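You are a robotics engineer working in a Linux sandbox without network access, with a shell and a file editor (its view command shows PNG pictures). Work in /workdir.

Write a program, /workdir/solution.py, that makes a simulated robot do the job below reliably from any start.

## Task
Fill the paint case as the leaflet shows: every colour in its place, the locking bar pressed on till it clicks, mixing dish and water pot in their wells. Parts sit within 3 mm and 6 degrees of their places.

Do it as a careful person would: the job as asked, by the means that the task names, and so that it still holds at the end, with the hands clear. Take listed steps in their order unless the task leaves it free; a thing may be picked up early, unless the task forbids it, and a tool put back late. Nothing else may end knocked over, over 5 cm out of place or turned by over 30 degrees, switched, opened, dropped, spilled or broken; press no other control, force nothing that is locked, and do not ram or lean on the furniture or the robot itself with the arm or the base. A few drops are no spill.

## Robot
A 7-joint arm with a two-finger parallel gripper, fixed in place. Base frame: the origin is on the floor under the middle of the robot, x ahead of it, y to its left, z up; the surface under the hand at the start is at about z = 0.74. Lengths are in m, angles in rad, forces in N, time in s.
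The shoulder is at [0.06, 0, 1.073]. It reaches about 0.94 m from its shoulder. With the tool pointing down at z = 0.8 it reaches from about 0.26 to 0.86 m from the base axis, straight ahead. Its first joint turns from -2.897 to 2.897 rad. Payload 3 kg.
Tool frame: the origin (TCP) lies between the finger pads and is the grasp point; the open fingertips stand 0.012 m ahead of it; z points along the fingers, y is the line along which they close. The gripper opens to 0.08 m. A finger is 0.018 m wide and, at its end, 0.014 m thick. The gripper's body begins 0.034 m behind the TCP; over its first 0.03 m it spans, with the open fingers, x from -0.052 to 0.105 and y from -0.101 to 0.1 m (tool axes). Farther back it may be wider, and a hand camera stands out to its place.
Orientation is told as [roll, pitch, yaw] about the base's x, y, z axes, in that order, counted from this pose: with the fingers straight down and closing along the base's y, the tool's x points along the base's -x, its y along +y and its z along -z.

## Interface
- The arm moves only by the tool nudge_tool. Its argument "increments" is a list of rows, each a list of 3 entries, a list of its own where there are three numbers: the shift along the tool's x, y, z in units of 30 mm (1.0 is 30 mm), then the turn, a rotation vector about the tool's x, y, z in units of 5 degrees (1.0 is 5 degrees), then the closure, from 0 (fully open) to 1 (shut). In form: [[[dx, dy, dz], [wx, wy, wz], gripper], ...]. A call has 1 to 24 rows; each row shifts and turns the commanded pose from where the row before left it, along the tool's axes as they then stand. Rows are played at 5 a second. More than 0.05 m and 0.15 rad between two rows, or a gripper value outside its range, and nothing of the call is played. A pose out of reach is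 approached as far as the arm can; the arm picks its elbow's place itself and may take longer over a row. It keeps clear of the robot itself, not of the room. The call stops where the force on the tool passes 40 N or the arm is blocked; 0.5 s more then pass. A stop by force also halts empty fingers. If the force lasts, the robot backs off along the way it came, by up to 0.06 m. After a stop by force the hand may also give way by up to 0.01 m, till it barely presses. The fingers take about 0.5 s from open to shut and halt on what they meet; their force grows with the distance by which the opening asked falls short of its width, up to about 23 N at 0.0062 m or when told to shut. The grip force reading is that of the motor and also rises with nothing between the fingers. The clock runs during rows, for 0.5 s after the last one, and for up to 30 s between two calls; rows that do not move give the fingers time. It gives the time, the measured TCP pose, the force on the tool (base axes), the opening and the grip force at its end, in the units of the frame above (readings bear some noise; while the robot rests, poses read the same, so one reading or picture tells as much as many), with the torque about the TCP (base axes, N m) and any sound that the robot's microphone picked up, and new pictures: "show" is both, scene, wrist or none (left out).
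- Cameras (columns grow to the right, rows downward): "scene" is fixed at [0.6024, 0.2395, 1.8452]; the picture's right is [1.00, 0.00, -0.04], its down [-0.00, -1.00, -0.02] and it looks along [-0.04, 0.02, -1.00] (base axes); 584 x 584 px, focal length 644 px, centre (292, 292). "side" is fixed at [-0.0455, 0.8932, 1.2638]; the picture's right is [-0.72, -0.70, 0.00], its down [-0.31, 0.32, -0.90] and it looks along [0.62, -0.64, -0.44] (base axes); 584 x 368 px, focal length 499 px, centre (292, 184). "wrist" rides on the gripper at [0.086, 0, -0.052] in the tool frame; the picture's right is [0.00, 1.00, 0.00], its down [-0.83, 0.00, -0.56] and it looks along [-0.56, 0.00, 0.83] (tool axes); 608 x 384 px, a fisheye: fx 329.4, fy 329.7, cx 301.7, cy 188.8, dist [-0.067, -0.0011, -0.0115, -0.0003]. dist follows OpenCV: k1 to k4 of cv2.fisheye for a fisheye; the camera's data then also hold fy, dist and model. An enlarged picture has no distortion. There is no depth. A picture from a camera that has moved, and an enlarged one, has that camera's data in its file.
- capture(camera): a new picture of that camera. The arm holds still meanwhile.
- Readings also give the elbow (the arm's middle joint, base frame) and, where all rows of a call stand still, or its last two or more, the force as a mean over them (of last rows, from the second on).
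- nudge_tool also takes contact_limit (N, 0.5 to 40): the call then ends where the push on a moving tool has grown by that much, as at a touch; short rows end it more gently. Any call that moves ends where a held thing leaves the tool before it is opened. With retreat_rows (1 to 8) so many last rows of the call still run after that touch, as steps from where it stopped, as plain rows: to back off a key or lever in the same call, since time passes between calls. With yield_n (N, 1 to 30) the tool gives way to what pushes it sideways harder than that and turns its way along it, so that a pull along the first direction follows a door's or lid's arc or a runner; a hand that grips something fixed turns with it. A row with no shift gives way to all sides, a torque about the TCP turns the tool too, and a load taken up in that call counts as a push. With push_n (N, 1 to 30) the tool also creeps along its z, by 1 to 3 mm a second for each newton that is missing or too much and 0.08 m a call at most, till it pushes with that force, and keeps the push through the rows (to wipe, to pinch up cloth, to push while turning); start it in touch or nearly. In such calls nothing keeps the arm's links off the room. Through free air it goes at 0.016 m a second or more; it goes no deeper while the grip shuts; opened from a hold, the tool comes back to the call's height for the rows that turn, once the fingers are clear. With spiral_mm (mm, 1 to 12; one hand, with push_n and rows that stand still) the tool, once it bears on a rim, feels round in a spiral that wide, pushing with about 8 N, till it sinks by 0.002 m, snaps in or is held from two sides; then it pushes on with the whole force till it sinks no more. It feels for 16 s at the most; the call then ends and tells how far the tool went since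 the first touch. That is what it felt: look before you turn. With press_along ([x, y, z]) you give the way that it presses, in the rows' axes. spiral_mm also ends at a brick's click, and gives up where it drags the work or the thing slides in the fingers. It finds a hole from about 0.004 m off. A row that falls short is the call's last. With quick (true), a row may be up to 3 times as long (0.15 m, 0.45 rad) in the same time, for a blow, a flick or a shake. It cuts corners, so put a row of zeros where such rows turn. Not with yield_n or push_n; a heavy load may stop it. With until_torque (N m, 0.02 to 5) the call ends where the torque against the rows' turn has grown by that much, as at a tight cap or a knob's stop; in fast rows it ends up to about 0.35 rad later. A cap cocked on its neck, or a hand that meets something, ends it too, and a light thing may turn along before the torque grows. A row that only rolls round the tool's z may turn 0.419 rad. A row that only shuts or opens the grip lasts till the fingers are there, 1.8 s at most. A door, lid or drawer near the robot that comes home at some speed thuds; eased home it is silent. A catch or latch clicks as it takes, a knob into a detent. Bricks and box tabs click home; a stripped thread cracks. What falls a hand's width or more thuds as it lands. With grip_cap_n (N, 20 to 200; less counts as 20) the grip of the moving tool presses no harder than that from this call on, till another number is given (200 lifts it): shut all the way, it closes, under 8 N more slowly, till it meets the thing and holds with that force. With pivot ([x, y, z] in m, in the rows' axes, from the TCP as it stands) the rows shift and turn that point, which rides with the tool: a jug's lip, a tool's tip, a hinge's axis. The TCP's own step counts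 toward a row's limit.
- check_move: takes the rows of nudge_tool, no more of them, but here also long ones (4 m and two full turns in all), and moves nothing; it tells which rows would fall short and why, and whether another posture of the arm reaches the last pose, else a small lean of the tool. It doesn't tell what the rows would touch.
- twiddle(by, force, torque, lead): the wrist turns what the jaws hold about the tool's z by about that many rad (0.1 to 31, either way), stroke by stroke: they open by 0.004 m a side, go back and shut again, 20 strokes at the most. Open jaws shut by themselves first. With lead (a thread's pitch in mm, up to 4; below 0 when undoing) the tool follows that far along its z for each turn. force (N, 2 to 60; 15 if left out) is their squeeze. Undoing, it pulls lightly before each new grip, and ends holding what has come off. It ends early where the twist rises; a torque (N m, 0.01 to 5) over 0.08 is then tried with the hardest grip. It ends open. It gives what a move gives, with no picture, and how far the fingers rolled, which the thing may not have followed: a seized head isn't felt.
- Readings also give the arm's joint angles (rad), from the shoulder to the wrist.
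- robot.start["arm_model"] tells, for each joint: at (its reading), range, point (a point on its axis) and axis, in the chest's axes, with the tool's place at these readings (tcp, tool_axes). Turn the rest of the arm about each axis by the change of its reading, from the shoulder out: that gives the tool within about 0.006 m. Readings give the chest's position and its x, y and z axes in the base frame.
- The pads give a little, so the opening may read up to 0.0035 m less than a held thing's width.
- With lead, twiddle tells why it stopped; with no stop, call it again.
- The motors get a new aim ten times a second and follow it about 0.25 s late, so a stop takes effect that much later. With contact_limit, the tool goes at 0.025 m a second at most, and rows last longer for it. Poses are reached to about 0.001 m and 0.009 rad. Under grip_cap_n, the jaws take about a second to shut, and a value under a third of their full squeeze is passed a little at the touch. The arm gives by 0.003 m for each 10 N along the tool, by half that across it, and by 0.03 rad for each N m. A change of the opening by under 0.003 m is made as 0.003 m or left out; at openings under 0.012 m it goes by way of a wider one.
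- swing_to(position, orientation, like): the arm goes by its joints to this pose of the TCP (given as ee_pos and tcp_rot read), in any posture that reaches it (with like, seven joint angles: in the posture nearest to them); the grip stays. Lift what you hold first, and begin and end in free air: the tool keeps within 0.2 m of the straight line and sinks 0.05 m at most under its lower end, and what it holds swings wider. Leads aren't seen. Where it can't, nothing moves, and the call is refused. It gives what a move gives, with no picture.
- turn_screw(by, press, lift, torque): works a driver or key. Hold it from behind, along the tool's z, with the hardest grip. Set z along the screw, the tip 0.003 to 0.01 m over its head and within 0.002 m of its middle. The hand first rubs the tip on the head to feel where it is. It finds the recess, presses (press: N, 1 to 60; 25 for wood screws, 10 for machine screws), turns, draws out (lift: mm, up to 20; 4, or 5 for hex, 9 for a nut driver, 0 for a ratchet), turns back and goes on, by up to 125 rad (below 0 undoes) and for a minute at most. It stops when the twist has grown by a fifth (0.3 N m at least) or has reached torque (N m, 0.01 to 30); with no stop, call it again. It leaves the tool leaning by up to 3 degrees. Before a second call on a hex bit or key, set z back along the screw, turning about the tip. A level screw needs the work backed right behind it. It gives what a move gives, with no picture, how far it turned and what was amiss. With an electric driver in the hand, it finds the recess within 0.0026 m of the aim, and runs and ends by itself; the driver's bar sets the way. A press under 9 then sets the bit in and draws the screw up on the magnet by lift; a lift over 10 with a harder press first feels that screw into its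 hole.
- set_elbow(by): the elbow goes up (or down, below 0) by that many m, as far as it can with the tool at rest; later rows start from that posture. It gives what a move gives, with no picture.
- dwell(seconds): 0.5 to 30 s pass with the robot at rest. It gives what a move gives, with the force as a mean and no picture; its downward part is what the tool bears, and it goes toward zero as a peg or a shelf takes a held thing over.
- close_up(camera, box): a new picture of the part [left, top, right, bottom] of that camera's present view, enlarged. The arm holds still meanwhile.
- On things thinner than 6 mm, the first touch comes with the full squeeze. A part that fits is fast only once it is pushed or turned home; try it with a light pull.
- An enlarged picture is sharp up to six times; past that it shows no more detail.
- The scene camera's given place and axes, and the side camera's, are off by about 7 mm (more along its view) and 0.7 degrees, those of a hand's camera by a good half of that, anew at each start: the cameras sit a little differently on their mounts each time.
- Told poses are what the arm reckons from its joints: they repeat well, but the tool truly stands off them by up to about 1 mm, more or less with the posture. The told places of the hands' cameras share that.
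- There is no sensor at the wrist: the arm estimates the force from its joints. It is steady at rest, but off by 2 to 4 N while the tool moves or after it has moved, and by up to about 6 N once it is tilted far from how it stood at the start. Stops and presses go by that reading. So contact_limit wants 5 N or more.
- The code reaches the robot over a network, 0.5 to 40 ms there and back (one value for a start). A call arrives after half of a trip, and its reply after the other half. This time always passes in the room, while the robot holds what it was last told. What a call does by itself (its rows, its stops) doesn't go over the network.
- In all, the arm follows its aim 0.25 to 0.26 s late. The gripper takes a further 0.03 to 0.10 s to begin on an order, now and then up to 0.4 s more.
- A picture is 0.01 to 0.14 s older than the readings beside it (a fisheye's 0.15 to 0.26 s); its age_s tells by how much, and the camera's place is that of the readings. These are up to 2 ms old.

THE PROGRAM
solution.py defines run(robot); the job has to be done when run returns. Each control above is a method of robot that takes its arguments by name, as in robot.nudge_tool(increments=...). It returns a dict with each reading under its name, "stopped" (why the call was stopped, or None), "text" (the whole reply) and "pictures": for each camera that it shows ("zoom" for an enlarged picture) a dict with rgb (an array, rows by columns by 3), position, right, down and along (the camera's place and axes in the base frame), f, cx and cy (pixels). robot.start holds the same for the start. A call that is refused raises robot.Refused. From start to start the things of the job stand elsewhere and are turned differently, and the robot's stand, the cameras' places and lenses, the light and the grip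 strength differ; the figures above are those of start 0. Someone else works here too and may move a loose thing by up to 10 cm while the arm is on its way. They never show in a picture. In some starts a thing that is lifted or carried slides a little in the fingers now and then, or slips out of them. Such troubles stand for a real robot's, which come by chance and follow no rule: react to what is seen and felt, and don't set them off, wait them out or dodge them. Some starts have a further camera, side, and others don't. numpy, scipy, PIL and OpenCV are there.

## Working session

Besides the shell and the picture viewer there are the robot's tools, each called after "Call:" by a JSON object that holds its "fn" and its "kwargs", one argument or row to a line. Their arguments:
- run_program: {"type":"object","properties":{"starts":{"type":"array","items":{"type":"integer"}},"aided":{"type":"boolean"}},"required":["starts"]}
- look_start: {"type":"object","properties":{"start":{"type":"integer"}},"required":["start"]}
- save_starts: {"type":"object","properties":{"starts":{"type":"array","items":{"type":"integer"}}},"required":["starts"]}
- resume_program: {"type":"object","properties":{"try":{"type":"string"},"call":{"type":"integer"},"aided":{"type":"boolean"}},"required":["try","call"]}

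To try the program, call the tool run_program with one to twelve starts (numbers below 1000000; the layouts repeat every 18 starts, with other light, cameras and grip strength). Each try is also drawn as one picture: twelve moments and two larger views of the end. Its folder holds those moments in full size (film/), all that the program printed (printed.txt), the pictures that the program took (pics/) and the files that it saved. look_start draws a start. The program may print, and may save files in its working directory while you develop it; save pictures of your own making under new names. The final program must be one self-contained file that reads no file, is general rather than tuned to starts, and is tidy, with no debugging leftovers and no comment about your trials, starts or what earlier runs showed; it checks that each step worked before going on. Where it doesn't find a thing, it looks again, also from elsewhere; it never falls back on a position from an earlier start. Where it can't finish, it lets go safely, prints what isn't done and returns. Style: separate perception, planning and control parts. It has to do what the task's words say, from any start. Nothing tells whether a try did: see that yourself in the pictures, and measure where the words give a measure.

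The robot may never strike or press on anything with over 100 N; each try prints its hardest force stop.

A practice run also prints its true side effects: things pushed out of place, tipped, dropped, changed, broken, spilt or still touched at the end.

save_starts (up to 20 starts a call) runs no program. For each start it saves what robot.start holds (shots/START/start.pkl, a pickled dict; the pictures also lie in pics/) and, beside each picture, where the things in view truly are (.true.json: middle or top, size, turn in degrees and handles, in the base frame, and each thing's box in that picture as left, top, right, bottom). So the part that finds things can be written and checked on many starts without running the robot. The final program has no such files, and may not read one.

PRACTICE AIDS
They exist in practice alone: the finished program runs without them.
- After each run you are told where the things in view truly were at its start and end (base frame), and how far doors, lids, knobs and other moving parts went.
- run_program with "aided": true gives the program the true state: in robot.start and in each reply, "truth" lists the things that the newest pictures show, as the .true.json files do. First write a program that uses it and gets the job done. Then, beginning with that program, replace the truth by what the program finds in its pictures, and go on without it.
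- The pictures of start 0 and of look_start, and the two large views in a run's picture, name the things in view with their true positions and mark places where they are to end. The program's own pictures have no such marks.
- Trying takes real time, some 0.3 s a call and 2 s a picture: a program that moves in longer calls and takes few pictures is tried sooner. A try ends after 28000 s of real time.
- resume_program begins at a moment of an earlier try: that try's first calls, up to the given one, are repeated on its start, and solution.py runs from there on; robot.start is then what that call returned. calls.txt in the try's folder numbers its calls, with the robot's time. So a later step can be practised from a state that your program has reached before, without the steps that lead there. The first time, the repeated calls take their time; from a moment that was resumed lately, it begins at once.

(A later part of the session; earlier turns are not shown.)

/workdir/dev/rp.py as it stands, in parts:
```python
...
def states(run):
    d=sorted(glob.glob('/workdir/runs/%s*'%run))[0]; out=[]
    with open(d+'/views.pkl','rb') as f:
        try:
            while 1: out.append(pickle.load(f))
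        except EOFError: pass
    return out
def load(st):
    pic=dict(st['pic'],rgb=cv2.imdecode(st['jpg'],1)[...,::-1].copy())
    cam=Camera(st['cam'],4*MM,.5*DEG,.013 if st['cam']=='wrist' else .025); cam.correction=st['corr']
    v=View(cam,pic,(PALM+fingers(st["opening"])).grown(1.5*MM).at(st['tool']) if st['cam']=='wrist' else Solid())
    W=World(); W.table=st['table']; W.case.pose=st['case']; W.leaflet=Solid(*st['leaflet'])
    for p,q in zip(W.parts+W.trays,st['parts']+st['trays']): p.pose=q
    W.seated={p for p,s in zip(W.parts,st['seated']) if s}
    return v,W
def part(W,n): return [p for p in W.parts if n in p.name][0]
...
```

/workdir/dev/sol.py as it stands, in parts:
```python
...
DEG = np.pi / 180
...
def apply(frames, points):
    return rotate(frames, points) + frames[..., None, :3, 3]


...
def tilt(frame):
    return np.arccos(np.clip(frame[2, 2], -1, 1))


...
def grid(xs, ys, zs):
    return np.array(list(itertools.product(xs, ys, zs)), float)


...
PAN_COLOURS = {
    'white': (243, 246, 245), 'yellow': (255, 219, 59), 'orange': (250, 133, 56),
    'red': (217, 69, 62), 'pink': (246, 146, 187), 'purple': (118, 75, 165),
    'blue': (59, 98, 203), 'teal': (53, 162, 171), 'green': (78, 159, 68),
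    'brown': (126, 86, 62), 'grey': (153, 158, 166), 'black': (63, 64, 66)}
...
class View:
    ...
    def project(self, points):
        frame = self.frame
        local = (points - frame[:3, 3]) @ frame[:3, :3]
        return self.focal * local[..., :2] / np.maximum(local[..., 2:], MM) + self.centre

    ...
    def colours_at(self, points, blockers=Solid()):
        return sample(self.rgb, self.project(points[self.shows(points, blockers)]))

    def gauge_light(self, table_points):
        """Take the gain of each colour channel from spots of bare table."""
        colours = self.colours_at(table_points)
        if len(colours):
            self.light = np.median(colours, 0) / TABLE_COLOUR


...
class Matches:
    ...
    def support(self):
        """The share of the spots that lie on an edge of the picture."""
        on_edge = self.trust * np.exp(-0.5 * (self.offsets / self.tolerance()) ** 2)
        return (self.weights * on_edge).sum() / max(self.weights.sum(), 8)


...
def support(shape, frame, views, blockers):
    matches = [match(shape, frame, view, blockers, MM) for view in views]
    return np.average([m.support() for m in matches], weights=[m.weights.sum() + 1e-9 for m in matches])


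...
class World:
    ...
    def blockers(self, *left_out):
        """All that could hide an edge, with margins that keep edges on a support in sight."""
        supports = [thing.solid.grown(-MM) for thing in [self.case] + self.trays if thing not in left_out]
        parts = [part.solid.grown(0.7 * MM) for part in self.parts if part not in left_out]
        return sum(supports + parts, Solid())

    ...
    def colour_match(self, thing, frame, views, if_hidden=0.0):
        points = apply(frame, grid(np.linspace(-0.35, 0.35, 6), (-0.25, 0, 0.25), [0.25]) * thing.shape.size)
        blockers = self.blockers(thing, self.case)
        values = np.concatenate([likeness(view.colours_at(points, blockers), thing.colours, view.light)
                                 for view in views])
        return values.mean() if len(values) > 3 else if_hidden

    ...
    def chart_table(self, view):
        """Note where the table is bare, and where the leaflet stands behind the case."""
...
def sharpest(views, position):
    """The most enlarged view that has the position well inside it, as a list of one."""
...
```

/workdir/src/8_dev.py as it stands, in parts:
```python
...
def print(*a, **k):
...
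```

View /workdir/v/a.png

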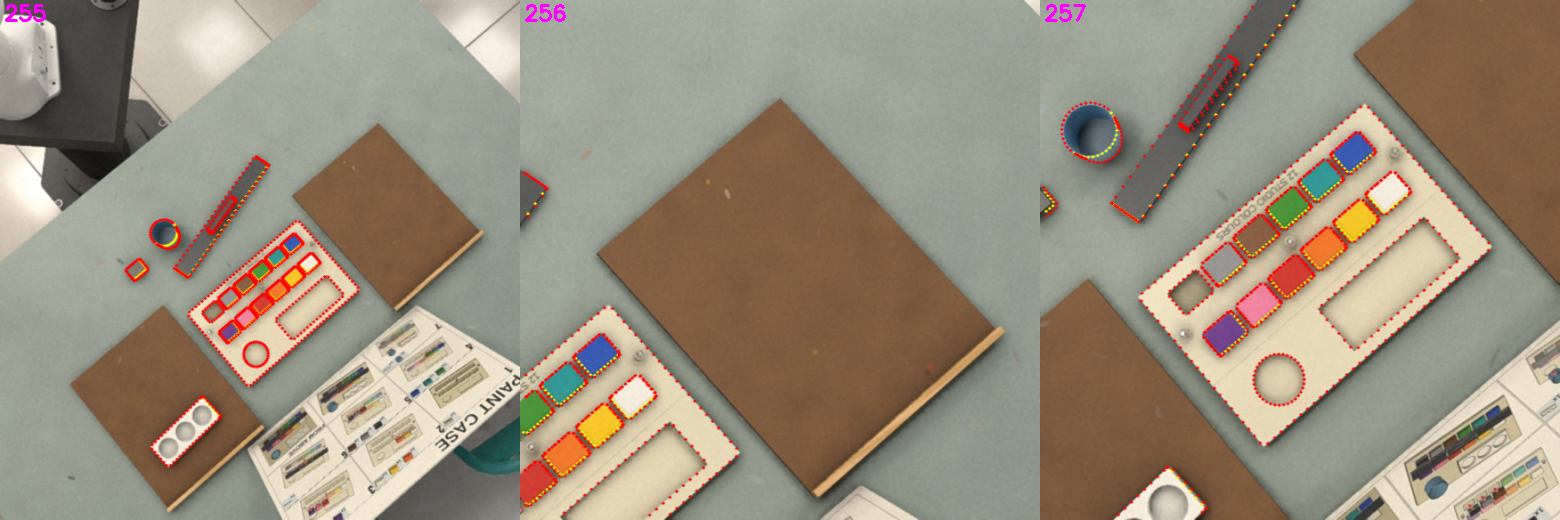

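```bash
cd /workdir && cat > dev/q3.py <<'E'
import sys,os; sys.path.insert(0,'/workdir/dev')
from rp import *
from multiprocessing import Pool
def job(run):
    S=states(run); out=[]
    i=0
    while i<len(S)-4:
        if all(S[i+k]['cam']=='scene' for k in range(4)) and S[i]['table'] and S[i+4]['cam']=='wrist':
            vs=[load(S[i+k])[0] for k in range(4)]
            W=load(S[i+4])[1]
            try: W.chart_table(vs[0])
            except Exception: i+=4; continue
            for v in vs: v.gauge_light(W.bare_table)
            for p in W.parts[:12]:
                if p.pose is None: continue
                near=sharpest(vs,p.position)
                b=support(p.shape,p.pose,near,W.blockers(p))
                pts=apply(p.pose,grid(np.linspace(-.35,.35,6),(-.25,0,.25),[.25])*p.shape.size)
                c=near[0].colours_at(pts,W.blockers(p,W.case))
                if len(c)>3: out.append((run,i,p.name,p in W.seated,b,W.colour_match(p,p.pose,near),(np.median(c,0)/near[0].light).round().astype(int).tolist(),(p.position*1000).round().astype(int).tolist(),int(tilt(p.pose)/DEG)))
            i+=4
        else: i+=1
    return out
if __name__=='__main__':
    runs=[os.path.basename(d) for d in sorted(glob.glob('/workdir/runs/03[12]_*'))]
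    R=sum(Pool(os.cpu_count()).map(job,runs),[])
    pickle.dump(R,open('/tmp/q3.pkl','wb'))
    for name in PAN_COLOURS:
        r=[x for x in R if x[2]==name+' pan' and x[4]>.6]
        c=np.array([x[6] for x in r]); m=np.array([x[5] for x in r])
        print(name,len(r),'match pct',np.percentile(m,[0,1,5,50]).round(2).tolist(),'G',np.percentile(c[:,1],[0,5,50,95,99,100]).round().tolist())
    for x in sorted([x for x in R if x[4]>.6],key=lambda x:x[5])[:14]: print(x[0],x[1],x[2],x[3],round(x[4],2),round(x[5],2),*x[6:])
E
nproc; time python dev/q3.py; python - <<'E'
import sys; sys.path.insert(0,'/workdir/dev')
from rp import *
S=states('032_start206')
ims=[]
for n in (255,258):
    v,W=load(S[n]); p=part(W,'black'); px=v.project(p.position).astype(int); r=int(v.focal*0.045/1.1)
    im=v.rgb[max(px[1]-r,0):px[1]+r,max(px[0]-r,0):px[0]+r]; print(im.shape,v.rgb[px[1],px[0]] if im.size else None)
    if im.size: ims.append(cv2.resize(im,(300,300),interpolation=cv2.INTER_CUBIC))
cv2.imwrite('/workdir/v/a.png',np.hstack(ims)[...,::-1])
E
```

```text
2
white 373 match pct [0.78, 0.93, 0.97, 0.98] G [207.0, 215.0, 237.0, 248.0, 251.0, 254.0]
yellow 374 match pct [0.79, 0.92, 0.97, 0.98] G [157.0, 180.0, 202.0, 211.0, 217.0, 218.0]
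orange 374 match pct [0.84, 0.95, 0.97, 0.98] G [102.0, 107.0, 124.0, 132.0, 136.0, 137.0]
red 374 match pct [0.85, 0.95, 0.97, 0.98] G [51.0, 55.0, 63.0, 67.0, 69.0, 70.0]
pink 375 match pct [0.77, 0.9, 0.97, 0.98] G [96.0, 117.0, 134.0, 141.0, 146.0, 147.0]
purple 375 match pct [0.79, 0.95, 0.98, 0.98] G [60.0, 63.0, 71.0, 76.0, 79.0, 81.0]
blue 375 match pct [0.95, 0.97, 0.97, 0.98] G [79.0, 83.0, 94.0, 100.0, 102.0, 109.0]
teal 375 match pct [0.93, 0.94, 0.97, 0.98] G [131.0, 137.0, 156.0, 164.0, 164.0, 165.0]
green 375 match pct [0.74, 0.97, 0.97, 0.98] G [126.0, 132.0, 147.0, 157.0, 160.0, 163.0]
brown 373 match pct [0.26, 0.27, 0.3, 0.91] G [61.0, 73.0, 84.0, 95.0, 98.0, 103.0]
grey 372 match pct [0.84, 0.88, 0.89, 0.9] G [126.0, 133.0, 147.0, 156.0, 159.0, 161.0]
black 374 match pct [0.48, 0.58, 0.97, 0.98] G [49.0, 53.0, 58.0, 62.0, 106.0, 109.0]
032_start206 182 brown pan True 0.88 0.26 [128, 95, 75] [430, 501, 753] 0
032_start206 189 brown pan True 0.87 0.26 [130, 95, 75] [430, 501, 753] 0
032_start206 231 brown pan True 0.87 0.27 [133, 98, 78] [430, 501, 753] 0
032_start206 316 brown pan True 0.88 0.27 [134, 98, 78] [430, 501, 753] 0
032_start206 286 brown pan True 0.89 0.27 [133, 97, 78] [430, 501, 753] 0
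032_start206 350 brown pan True 0.88 0.27 [132, 97, 77] [430, 501, 753] 0
032_start206 296 brown pan True 0.89 0.27 [133, 97, 77] [430, 501, 753] 0
032_start206 356 brown pan True 0.89 0.27 [132, 97, 77] [430, 501, 753] 0
032_start206 340 brown pan True 0.89 0.27 [133, 97, 77] [430, 501, 753] 0
032_start206 262 brown pan True 0.88 0.28 [133, 97, 78] [430, 501, 753] 0
032_start206 248 brown pan True 0.87 0.28 [133, 97, 77] [430, 501, 753] 0
032_start206 255 brown pan True 0.87 0.28 [134, 98, 78] [430, 501, 753] 0
032_start206 274 brown pan True 0.88 0.28 [133, 97, 77] [430, 501, 753] 0
032_start206 302 brown pan True 0.89 0.28 [133, 97, 77] [430, 501, 753] 0
(50, 50, 3) [127.8 123.7 116.1]
(81, 100, 3) [130.  124.7 117.3]
real	0m25.700s
user	0m45.337s
sys	0m2.359s
[ WARN:0@0.467] global loadsave.cpp:1063 imwrite_ Unsupported depth image for selected encoder is fallbacked to CV_8U.
```

View /workdir/v/a.png

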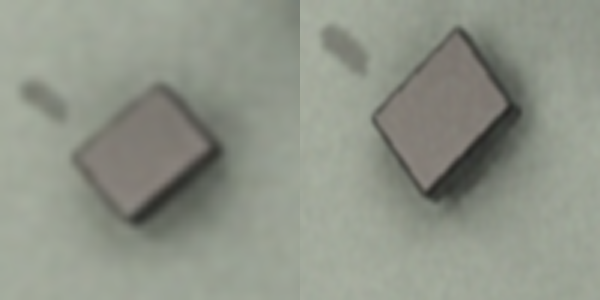

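```bash
cd /workdir && ls shots | wc -l; ls shots | sort -n | tr '\n' ' '; ls shots/0 shots/0/pics; python - <<'E'
import json,glob
f=sorted(glob.glob('/workdir/shots/0/pics/*scene*true*'))[0]
t=json.load(open(f)); print(type(t), (t if isinstance(t,list) else list(t.items()))[:2])
E
head -c 1500 dev/t3.py; echo; head -c 1200 dev/t4.py; echo; head -c 1500 dev/t9.py
```

```text
18
0 1 2 3 4 5 6 7 8 9 10 11 12 13 14 15 16 17 shots/0:
pics
start.pkl

shots/0/pics:
000_scene.json
000_scene.png
000_scene.true.json
000_side.json
000_side.png
000_side.true.json
000_wrist.json
000_wrist.png
000_wrist.true.json
<class 'dict'> [('time_s', 0.0), ('things', [{'name': 'paint case', 'centre': [0.62, 0.27, 0.755], 'size': [0.28, 0.18, 0.029], 'yaw': -90.0, 'tilt': 0, 'foot_top_z': [0.74, 0.769], 'box': [270, 201, 378, 367]}, {'name': 'white paint pan', 'centre': [0.622, 0.067, 0.754], 'size': [0.034, 0.026, 0.016], 'yaw': -164.0, 'tilt': 0, 'foot_top_z': [0.746, 0.762], 'box': [315, 394, 338, 415]}, {'name': 'yellow paint pan', 'centre': [0.482, 0.539, 0.753], 'size': [0.034, 0.026, 0.016], 'yaw': 12.0, 'tilt': 20, 'foot_top_z': [0.739, 0.768], 'box': [230, 117, 253, 138]}, {'name': 'orange paint pan', 'centre': [0.505, -0.026, 0.754], 'size': [0.034, 0.026, 0.016], 'yaw': 146.0, 'tilt': 0, 'foot_top_z': [0.746, 0.762], 'box': [246, 447, 270, 472]}, {'name': 'red paint pan', 'centre': [0.564, 0.531, 0.754], 'size': [0.034, 0.026, 0.016], 'yaw': -137.0, 'tilt': 0, 'foot_top_z': [0.746, 0.762], 'box': [277, 118, 302, 144]}, {'name': 'pink paint pan', 'centre': [0.571, 0.585, 0.754], 'size': [0.034, 0.026, 0.016], 'yaw': 161.0, 'tilt': 0, 'foot_top_z': [0.746, 0.762], 'box': [282, 88, 305, 111]}, {'name': 'purple paint pan', 'centre': [0.525, -0.08, 0.754], 'size': [0.034, 0.026, 0.016],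 'yaw': -96.0, 'tilt': 0, 'foot_top_z': [0.746, 0.762], 'box': [261, 480, 279, 503]}, {'name': 'blue paint pan', 'centre': [0.535, 0.075, 0.754], 'size': [0.034, 0.026, 0.016], 'yaw': 27.0, 'tilt': 0, 'foot_top_z': [0.746, 0.762], 'box': [263, 388, 287, 411]}, {'name': 'teal paint pan', 'centre': [0.615, -0.11, 0.754], 'size': [0.034, 0.026, 0.016], 'yaw': -100.0, 'tilt': 0, 'foot_top_z': [0.746, 0.762], 'box': [314, 497, 333, 522]}, {'name': 'green paint pan', 'centre': [0.665, 0.48, 0.754], 'size': [0.034, 0.026, 0.016], 'yaw': -82.0, 'tilt': 0, 'foot_top_z': [0.746, 0.762], 'box': [340, 149, 358, 172]}, {'name': 'brown paint pan', 'centre': [0.57, -0.028, 0.754], 'size': [0.034, 0.026, 0.016], 'yaw': 152.0, 'tilt': 0, 'foot_top_z': [0.746, 0.762], 'box': [284, 449, 309, 473]}, {'name': 'grey paint pan', 'centre': [0.64, 0.559, 0.754], 'size': [0.034, 0.026, 0.016], 'yaw': -93.0, 'tilt': 0, 'foot_top_z': [0.746, 0.762], 'box': [326, 103, 342, 125]}, {'name': 'black paint pan', 'centre': [0.577, 0.476, 0.754], 'size': [0.034, 0.026, 0.016], 'yaw': 13.0, 'tilt': 0, 'foot_top_z': [0.746, 0.762], 'box': [286, 153, 309, 174]}, {'name': 'mixing dish', 'centre': [0.695, -0.01, 0.754], 'size': [0.13, 0.05, 0.017], 'yaw': -87.0, 'tilt': 0, 'foot_top_z': [0.746, 0.763], 'box': [353, 410, 388, 490]}, {'name': 'water pot', 'centre': [0.74, 0.51, 0.771], 'size': [0.05, 0.05, 0.05], 'yaw': -90.0, 'tilt': 0, 'foot_top_z': [0.746, 0.796], 'box': [380, 120, 412, 156]}, {'name': 'locking bar', 'centre': [0.63, 0.635, 0.757], 'size': [0.274, 0.032, 0.022], 'yaw': 0.0, 'tilt': 0, 'foot_top_z': [0.746, 0.768], 'box': [247, 58, 409, 82]}])]
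import sys,time,os; os.environ['OMP_NUM_THREADS']='1'; os.environ['OPENBLAS_NUM_THREADS']='1'; sys.path.insert(0,'dev')
from rp import *
from multiprocessing import Pool
cv2.setNumThreads(1)
def one(run):
    S=states(run); out=[]; n=0; T=0
    for k in range(len(S)-4):
        if all(S[k+i]['cam']=='scene' for i in range(4)) and S[k]['pic']['f']<900 and S[k]['table'] and S[k+4]['cam']=='wrist':
            vs=[load(S[k+i])[0] for i in range(4)]; W=load(S[k])[1]; R=load(S[k+4])[1]
            t=time.process_time(); W.follow_case(vs[0]); W.chart_table(vs[0]); W.update(vs); T=max(T,time.process_time()-t); n+=1
            for p,q in zip(W.parts+W.trays,R.parts+R.trays):
                if (p.pose is None)!=(q.pose is None) or p.pose is not None and (gap(p.pose,q.pose)[0]>2*MM or abs(tilt(p.pose)-tilt(q.pose))>5*DEG) or (p in W.seated)!=(q in R.seated):
                    out.append((k,p.name,None if p.pose is None else ((p.position/MM).round().tolist(),round(tilt(p.pose)/DEG)),None if q.pose is None else ((q.position/MM).round().tolist(),round(tilt(q.pose)/DEG))))
    return run,n,round(T,1),out
if __name__=='__main__':
    runs=[d.split('/')[-1] for a in sys.argv[1:] for d in sorted(glob.glob('/workdir/runs/%s*'%a))]
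    with Pool(4) as P:
        for r in P.imap(one,runs): print(r,flush=True)

import sys,time,os; os.environ['OMP_NUM_THREADS']='1'; os.environ['OPENBLAS_NUM_THREADS']='1'; sys.path.insert(0,'dev')
from rp import *
from multiprocessing import Pool
cv2.setNumThreads(1)
def one(run):
    S=states(run); out=[]; n=0; rims=[]
    for k in range(5,len(S)-2):
        if S[k-1]['cam']=='scene' and S[k]['cam']=='wrist' and S[k+1]['cam']=='wrist' and not S[k+1]['held'] and S[k]['table']:
            for ks in ([k],[k,k+1]):
                vs=[load(S[i])[0] for i in ks]; W=load(S[ks[-1]])[1]
                p=min((p for p in W.parts if p.pose is not None and p not in W.seated),key=lambda p:np.hypot(*(p.position-S[k+1]['tool'][:3,3])[:2]))
                f,_=W.fit(p,p.pose,vs); f,b=refine(p.shape,f,vs[-1:],W.blockers(p),level_doubt(f,1,1)); n+=1
                if p.shape is PAN:
                    f=paint_side_up(f,vs); rims+=[(round(r,3),p.name[:5],ks[-1]) for r in [rim_relief(f,vs[-1])] if r is not None]
                R=load(S[k+2])[1]; q=part(R,p.name)
                if b<0.7 or tilt(f)>100*DEG: out.append((ks[-1],p.name[:6],round(float(b),2),round(tilt(f)/DEG)))
    return run,n,out,[(float(a),b,c) for a,b,c in sorted(rims)[:3]]
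if __name__=='__main__':
    r
import sys,time,os,pickle; os.environ['OMP_NUM_THREADS']='1'; os.environ['OPENBLAS_NUM_THREADS']='1'; sys.path.insert(0,'dev')
from rp import *
from multiprocessing import Pool
cv2.setNumThreads(1)
def one(run):
    S=states(run); H=[];C=[];R=[];K=[]
    for k in range(5,len(S)-1):
        s=S[k]
        if s['cam']!='wrist' or not s['table']: continue
        v,W=load(s)
        if s['held']:
            p=part(W,s['held']); r=[]
            for th in (.025,.013):
                v.camera.faintest_edge=th; r.append(fit_held(p.shape,s['tool'],s['hold'],v,True))
            H.append((gap(r[0][0],r[1][0])[0]/MM,r[0][1],r[1][1],run,k,p.name))
        elif S[k-1]['held'] and S[k-1]['cam']=='wrist':
            p=part(W,S[k-1]['held']); shape=p.shape; r=[]
            for th in (.025,.013):
                v.camera.faintest_edge=th
                cf,cb=refine(CASE, W.case.pose, [v], W.blockers(W.case), doubt_of(3, 1, 1.5), mm(4, 3, 2, 1, 1))
                seat=cf@p.seat; bl=W.blockers(p)
                level, ls = refine(shape, seat, [v], bl, doubt_of(1, 0.3, 2), mm(1.5, 1, 1))
                free, fs = refine(shape, search(shape, raised(seat, 1.5 * MM), [v], shape.doubt / 2), [v], bl, shape.doubt / 2)
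                r.append((not(fs>ls+.1 and free[2,3]>seat[2,3]+1.3*MM or ls<shape.likely+.1 or gap(seat,level)[0]>2.5*MM),round(float(ls),2),cf,cb))
            K.append((gap(r[0][2],r[1][2])[0]/MM,r[0][3],r[1][3]))
            if not(r[0][0] and r[1][0]): C.append((run,k,p.nam
```

Call:
{"fn": "save_starts", "kwargs": {
  "starts": [400,401,402,403,404,405,406,407,408,409,410,411,412,413,414,415,416,417,418,419]
}}

```text
shots/400: start.pkl, pics/000_scene.true.json, pics/000_wrist.true.json, pics/000_side.true.json
shots/401: start.pkl, pics/000_scene.true.json, pics/000_wrist.true.json, pics/000_side.true.json
shots/402: start.pkl, pics/000_scene.true.json, pics/000_wrist.true.json, pics/000_side.true.json
shots/403: start.pkl, pics/000_scene.true.json, pics/000_wrist.true.json, pics/000_side.true.json
shots/404: start.pkl, pics/000_scene.true.json, pics/000_wrist.true.json, pics/000_side.true.json
shots/405: start.pkl, pics/000_scene.true.json, pics/000_wrist.true.json, pics/000_side.true.json
shots/406: start.pkl, pics/000_scene.true.json, pics/000_wrist.true.json, pics/000_side.true.json
shots/407: start.pkl, pics/000_scene.true.json, pics/000_wrist.true.json, pics/000_side.true.json
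shots/408: start.pkl, pics/000_scene.true.json, pics/000_wrist.true.json, pics/000_side.true.json
shots/409: start.pkl, pics/000_scene.true.json, pics/000_wrist.true.json, pics/000_side.true.json
shots/410: start.pkl, pics/000_scene.true.json, pics/000_wrist.true.json, pics/000_side.true.json
shots/411: start.pkl, pics/000_scene.true.json, pics/000_wrist.true.json, pics/000_side.true.json
shots/412: start.pkl, pics/000_scene.true.json, pics/000_wrist.true.json, pics/000_side.true.json
shots/413: start.pkl, pics/000_scene.true.json, pics/000_wrist.true.json, pics/000_side.true.json
shots/414: start.pkl, pics/000_scene.true.json, pics/000_wrist.true.json, pics/000_side.true.json
shots/415: start.pkl, pics/000_scene.true.json, pics/000_wrist.true.json, pics/000_side.true.json
shots/416: start.pkl, pics/000_scene.true.json, pics/000_wrist.true.json, pics/000_side.true.json
shots/417: start.pkl, pics/000_scene.true.json, pics/000_wrist.true.json, pics/000_side.true.json
shots/418: start.pkl, pics/000_scene.true.json, pics/000_wrist.true.json, pics/000_side.true.json
shots/419: start.pkl, pics/000_scene.true.json, pics/000_wrist.true.json, pics/000_side.true.json
```

Call:
{"fn": "save_starts", "kwargs": {
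  "starts": [420,421,422,423,424,425,426,427,428,429,430,431,432,433,434,435,436,437,438,439]
}}

```text
shots/420: start.pkl, pics/000_scene.true.json, pics/000_wrist.true.json, pics/000_side.true.json
shots/421: start.pkl, pics/000_scene.true.json, pics/000_wrist.true.json, pics/000_side.true.json
shots/422: start.pkl, pics/000_scene.true.json, pics/000_wrist.true.json, pics/000_side.true.json
shots/423: start.pkl, pics/000_scene.true.json, pics/000_wrist.true.json, pics/000_side.true.json
shots/424: start.pkl, pics/000_scene.true.json, pics/000_wrist.true.json, pics/000_side.true.json
shots/425: start.pkl, pics/000_scene.true.json, pics/000_wrist.true.json, pics/000_side.true.json
shots/426: start.pkl, pics/000_scene.true.json, pics/000_wrist.true.json, pics/000_side.true.json
shots/427: start.pkl, pics/000_scene.true.json, pics/000_wrist.true.json, pics/000_side.true.json
shots/428: start.pkl, pics/000_scene.true.json, pics/000_wrist.true.json, pics/000_side.true.json
shots/429: start.pkl, pics/000_scene.true.json, pics/000_wrist.true.json, pics/000_side.true.json
shots/430: start.pkl, pics/000_scene.true.json, pics/000_wrist.true.json, pics/000_side.true.json
shots/431: start.pkl, pics/000_scene.true.json, pics/000_wrist.true.json, pics/000_side.true.json
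shots/432: start.pkl, pics/000_scene.true.json, pics/000_wrist.true.json, pics/000_side.true.json
shots/433: start.pkl, pics/000_scene.true.json, pics/000_wrist.true.json, pics/000_side.true.json
shots/434: start.pkl, pics/000_scene.true.json, pics/000_wrist.true.json, pics/000_side.true.json
shots/435: start.pkl, pics/000_scene.true.json, pics/000_wrist.true.json, pics/000_side.true.json
shots/436: start.pkl, pics/000_scene.true.json, pics/000_wrist.true.json, pics/000_side.true.json
shots/437: start.pkl, pics/000_scene.true.json, pics/000_wrist.true.json, pics/000_side.true.json
shots/438: start.pkl, pics/000_scene.true.json, pics/000_wrist.true.json, pics/000_side.true.json
shots/439: start.pkl, pics/000_scene.true.json, pics/000_wrist.true.json, pics/000_side.true.json
```

Call:
{"fn": "save_starts", "kwargs": {
  "starts": [440,441,442,443,444,445,446,447,448,449,450,451,452,453,454,455,456,457,458,459]
}}

```text
shots/440: start.pkl, pics/000_scene.true.json, pics/000_wrist.true.json, pics/000_side.true.json
shots/441: start.pkl, pics/000_scene.true.json, pics/000_wrist.true.json, pics/000_side.true.json
shots/442: start.pkl, pics/000_scene.true.json, pics/000_wrist.true.json, pics/000_side.true.json
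shots/443: start.pkl, pics/000_scene.true.json, pics/000_wrist.true.json, pics/000_side.true.json
shots/444: start.pkl, pics/000_scene.true.json, pics/000_wrist.true.json, pics/000_side.true.json
shots/445: start.pkl, pics/000_scene.true.json, pics/000_wrist.true.json, pics/000_side.true.json
shots/446: start.pkl, pics/000_scene.true.json, pics/000_wrist.true.json, pics/000_side.true.json
shots/447: start.pkl, pics/000_scene.true.json, pics/000_wrist.true.json, pics/000_side.true.json
shots/448: start.pkl, pics/000_scene.true.json, pics/000_wrist.true.json, pics/000_side.true.json
shots/449: start.pkl, pics/000_scene.true.json, pics/000_wrist.true.json, pics/000_side.true.json
shots/450: start.pkl, pics/000_scene.true.json, pics/000_wrist.true.json, pics/000_side.true.json
shots/451: start.pkl, pics/000_scene.true.json, pics/000_wrist.true.json, pics/000_side.true.json
shots/452: start.pkl, pics/000_scene.true.json, pics/000_wrist.true.json, pics/000_side.true.json
shots/453: start.pkl, pics/000_scene.true.json, pics/000_wrist.true.json, pics/000_side.true.json
shots/454: start.pkl, pics/000_scene.true.json, pics/000_wrist.true.json, pics/000_side.true.json
shots/455: start.pkl, pics/000_scene.true.json, pics/000_wrist.true.json, pics/000_side.true.json
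shots/456: start.pkl, pics/000_scene.true.json, pics/000_wrist.true.json, pics/000_side.true.json
shots/457: start.pkl, pics/000_scene.true.json, pics/000_wrist.true.json, pics/000_side.true.json
shots/458: start.pkl, pics/000_scene.true.json, pics/000_wrist.true.json, pics/000_side.true.json
shots/459: start.pkl, pics/000_scene.true.json, pics/000_wrist.true.json, pics/000_side.true.json
```

```bash
cd /workdir && cat > dev/q4.py <<'E'
import sys,json,os; sys.path.insert(0,'/workdir/dev')
from rp import *
rows=[]; table={}
for d in sorted(os.listdir('/workdir/shots'),key=int):
    st=pickle.load(open(f'/workdir/shots/{d}/start.pkl','rb')); rgb=st['pictures']['scene']['rgb']
    T={t['name']:t for t in json.load(open(f'/workdir/shots/{d}/pics/000_scene.true.json'))['things']}
    def col(n):
        t=T.get(n+' paint pan')
        if not t or 'box' not in t: return None
        l,u,r,b=t['box']; x,y=(l+r)//2,(u+b)//2
        return np.median(rgb[y-2:y+3,x-2:x+3].reshape(-1,3),0)
    c={n:col(n) for n in ('black','grey','brown','purple','blue','red','white')}
    table[d]=c
    f=lambda n:-1 if c[n] is None else int(c[n][1])
    rows.append((f('black'),d,int(d)%18,f('grey'),f('brown'),f('purple'),f('red'),f('white'),T.get('black paint pan',{}).get('centre'),T.get('black paint pan',{}).get('tilt')))
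rows.sort(reverse=True)
print('black start layout grey brown purple red white')
for r in rows[:10]: print(*r)
print(len(rows),np.percentile([r[0] for r in rows if r[0]>0],[0,25,50,75,90]))
for k,n in ((4,'brown'),(5,'purple'),(6,'red')): print(n,sorted([(r[k],r[1]) for r in rows])[-5:],np.median([r[k] for r in rows]))
E
python dev/q4.py
```

```text
black start layout grey brown purple red white
74 408 12 181 92 82 84 255 [0.348, 0.609, 0.754] 0
73 405 9 178 100 85 80 255 [0.435, 0.548, 0.754] 0
70 432 0 174 83 81 77 227 [0.577, 0.476, 0.754] 0
70 11 11 159 80 69 71 228 [0.479, 0.398, 0.752] 18
68 6 6 171 99 85 75 255 [0.435, 0.548, 0.754] 0
68 429 15 157 88 78 69 254 [0.529, 0.407, 0.752] 20
68 13 13 161 96 85 73 255 [0.488, 0.462, 0.754] 0
67 456 6 165 93 79 72 250 [0.435, 0.548, 0.754] 0
67 454 4 166 97 80 72 255 [0.647, 0.362, 0.754] 0
67 2 2 169 93 80 76 255 [0.616, 0.367, 0.754] 0
78 [46.  54.  59.  62.8 67. ]
brown [(96, '13'), (97, '437'), (97, '454'), (99, '6'), (100, '405')] 81.0
purple [(82, '408'), (85, '13'), (85, '405'), (85, '437'), (85, '6')] 70.0
red [(76, '2'), (76, '437'), (77, '432'), (80, '405'), (84, '408')] 63.0
```

```bash
cd /workdir && python - <<'E'
import pickle,collections,numpy as np
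R=pickle.load(open('/tmp/q3.pkl','rb'))
d=collections.OrderedDict()
for x in R:
    if x[2]=='black pan' and x[4]>.6: d.setdefault((x[0][-3:],x[3],tuple(np.round(np.array(x[7][:2])/20)*20),x[8]//20*20),[]).append((x[6][1],x[5]))
for k,v in d.items():
    g=np.median([a for a,b in v])
    if g>63 or k[1]: print(k[0],k[1],[int(a) for a in k[2]],k[3],g,round(min(b for a,b in v),2),len(v))
E
```

```text
112 True [600, 80] 0 52.0 0.97 4
113 True [540, 360] 0 53.0 0.97 3
114 True [620, 300] 0 53.0 0.97 3
115 True [560, 120] 0 57.0 0.98 3
116 True [480, 440] 0 52.5 0.97 4
117 True [620, 280] 0 52.0 0.97 3
118 True [620, 300] 0 50.0 0.96 3
119 True [560, 120] 0 55.0 0.97 3
120 True [560, 380] 0 52.0 0.96 3
121 True [560, 120] 0 55.0 0.97 3
122 True [520, 20] 0 55.0 0.98 3
123 True [580, 20] 0 55.0 0.96 3
200 True [600, 60] 0 58.0 0.98 4
203 True [540, 360] 0 53.0 0.96 23
206 False [400, 580] 0 66.0 0.65 1
206 False [440, 440] 80 85.0 0.5 2
206 False [440, 420] 0 106.0 0.48 7
206 False [440, 420] 100 106.0 0.55 1
209 True [560, 120] 0 56.5 0.95 6
212 True [600, 20] 0 55.0 0.98 4
215 True [640, 40] 0 53.0 0.97 5
```

```bash
cd /workdir && cat > dev/q5.py <<'E'
import sys,json,os; sys.path.insert(0,'/workdir/dev')
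from rp import *
rows=[]
for d in sorted(os.listdir('/workdir/shots'),key=int):
    st=pickle.load(open(f'/workdir/shots/{d}/start.pkl','rb')); rgb=st['pictures']['scene']['rgb']
    T={t['name']:t for t in json.load(open(f'/workdir/shots/{d}/pics/000_scene.true.json'))['things']}
    for n in ('yellow','orange','red','blue','teal','green'):
        t=T.get(n+' paint pan')
        if not t: continue
        l,u,r,b=t['box']; x,y=(l+r)//2,(u+b)//2
        c=np.median(rgb[y-2:y+3,x-2:x+3].reshape(-1,3),0); lin=(c/255)**2.2; nom=(np.array(PAN_COLOURS[n])/255)**2.2
        k=np.argsort(nom)[[0,2]]; a,g=np.linalg.solve(np.c_[nom[k],[1,1]],lin[k])
        rows.append((round(g/a,3),d,n,c.astype(int).tolist(),t['centre'][:2],t['tilt']))
rows.sort(reverse=True); print(len(rows))
for r in rows[:12]: print(*r)
E
python dev/q5.py
```

```text
Traceback (most recent call last):
  File "/workdir/dev/q5.py", line 10, in <module>
    l,u,r,b=t['box']; x,y=(l+r)//2,(u+b)//2
            ~^^^^^^^
KeyError: 'box'
```

```bash
cd /workdir && sed -i "s/if not t: continue/if not t or 'box' not in t: continue/" dev/q5.py && python dev/q5.py
```

```text
467
0.058 432 yellow [254, 246, 86] [0.482, 0.539] 20
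0.051 409 blue [61, 82, 150] [0.479, -0.011] 21
0.047 408 yellow [254, 252, 82] [0.297, 0.546] 0
0.041 14 yellow [255, 228, 80] [0.529, 0.402] 21
0.038 17 blue [69, 96, 180] [0.677, -0.236] 0
0.03 2 yellow [255, 232, 75] [0.539, 0.347] 0
0.027 428 blue [58, 85, 161] [0.572, -0.09] 0
0.025 456 yellow [252, 225, 72] [0.36, 0.456] 21
0.025 446 yellow [255, 226, 73] [0.529, 0.402] 21
0.023 6 yellow [255, 237, 72] [0.36, 0.456] 21
0.023 416 blue [55, 80, 157] [0.543, -0.031] 0
0.023 17 teal [59, 157, 152] [0.639, -0.18] 0
```

```bash
cd /workdir && for d in runs/0*; do if grep -qs "left the tool\|not in the fingers" $d/printed.txt && ! grep -qs "^DROP = 0\.[1-9]" $d/solution.py; then echo "$d: $(grep -c 'left the tool' $d/printed.txt) carry, $(grep -c 'not in the fingers' $d/printed.txt) other"; fi; done | tail -30; grep -h "left the tool" runs/02[89]*/printed.txt runs/031*/printed.txt | cut -c1-110
```

```text
runs/008_start7: 2 carry, 1 other
runs/009_start7: 1 carry, 1 other
runs/011_start1: 1 carry, 0 other
runs/011_start3: 0 carry, 1 other
runs/012_start0: 0 carry, 1 other
runs/012_start1: 1 carry, 0 other
runs/012_start3: 2 carry, 0 other
runs/014_start6: 1 carry, 0 other
runs/015_start12: 1 carry, 0 other
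runs/015_start16: 0 carry, 1 other
runs/028_start101: 0 carry, 1 other
runs/029_start105: 2 carry, 0 other
runs/029_start109: 3 carry, 0 other
runs/029_start110: 0 carry, 1 other
runs/031_start114: 1 carry, 0 other
white pan: the arm did not arrive (stopped in row 19: the held thing left the tool; the commanded pose is now 
mixing dish: the arm did not arrive (stopped in row 6: the held thing left the tool; the commanded pose is now
white pan: the arm did not arrive (stopped in row 13: the held thing left the tool; the commanded pose is now 
orange pan: the arm did not arrive (stopped in row 9: the held thing left the tool; the commanded pose is now 
grey pan: the arm did not arrive (stopped in row 6: the held thing left the tool; the commanded pose is now th
blue pan: the arm did not arrive (stopped in row 6: the held thing left the tool; the commanded pose is now th
```

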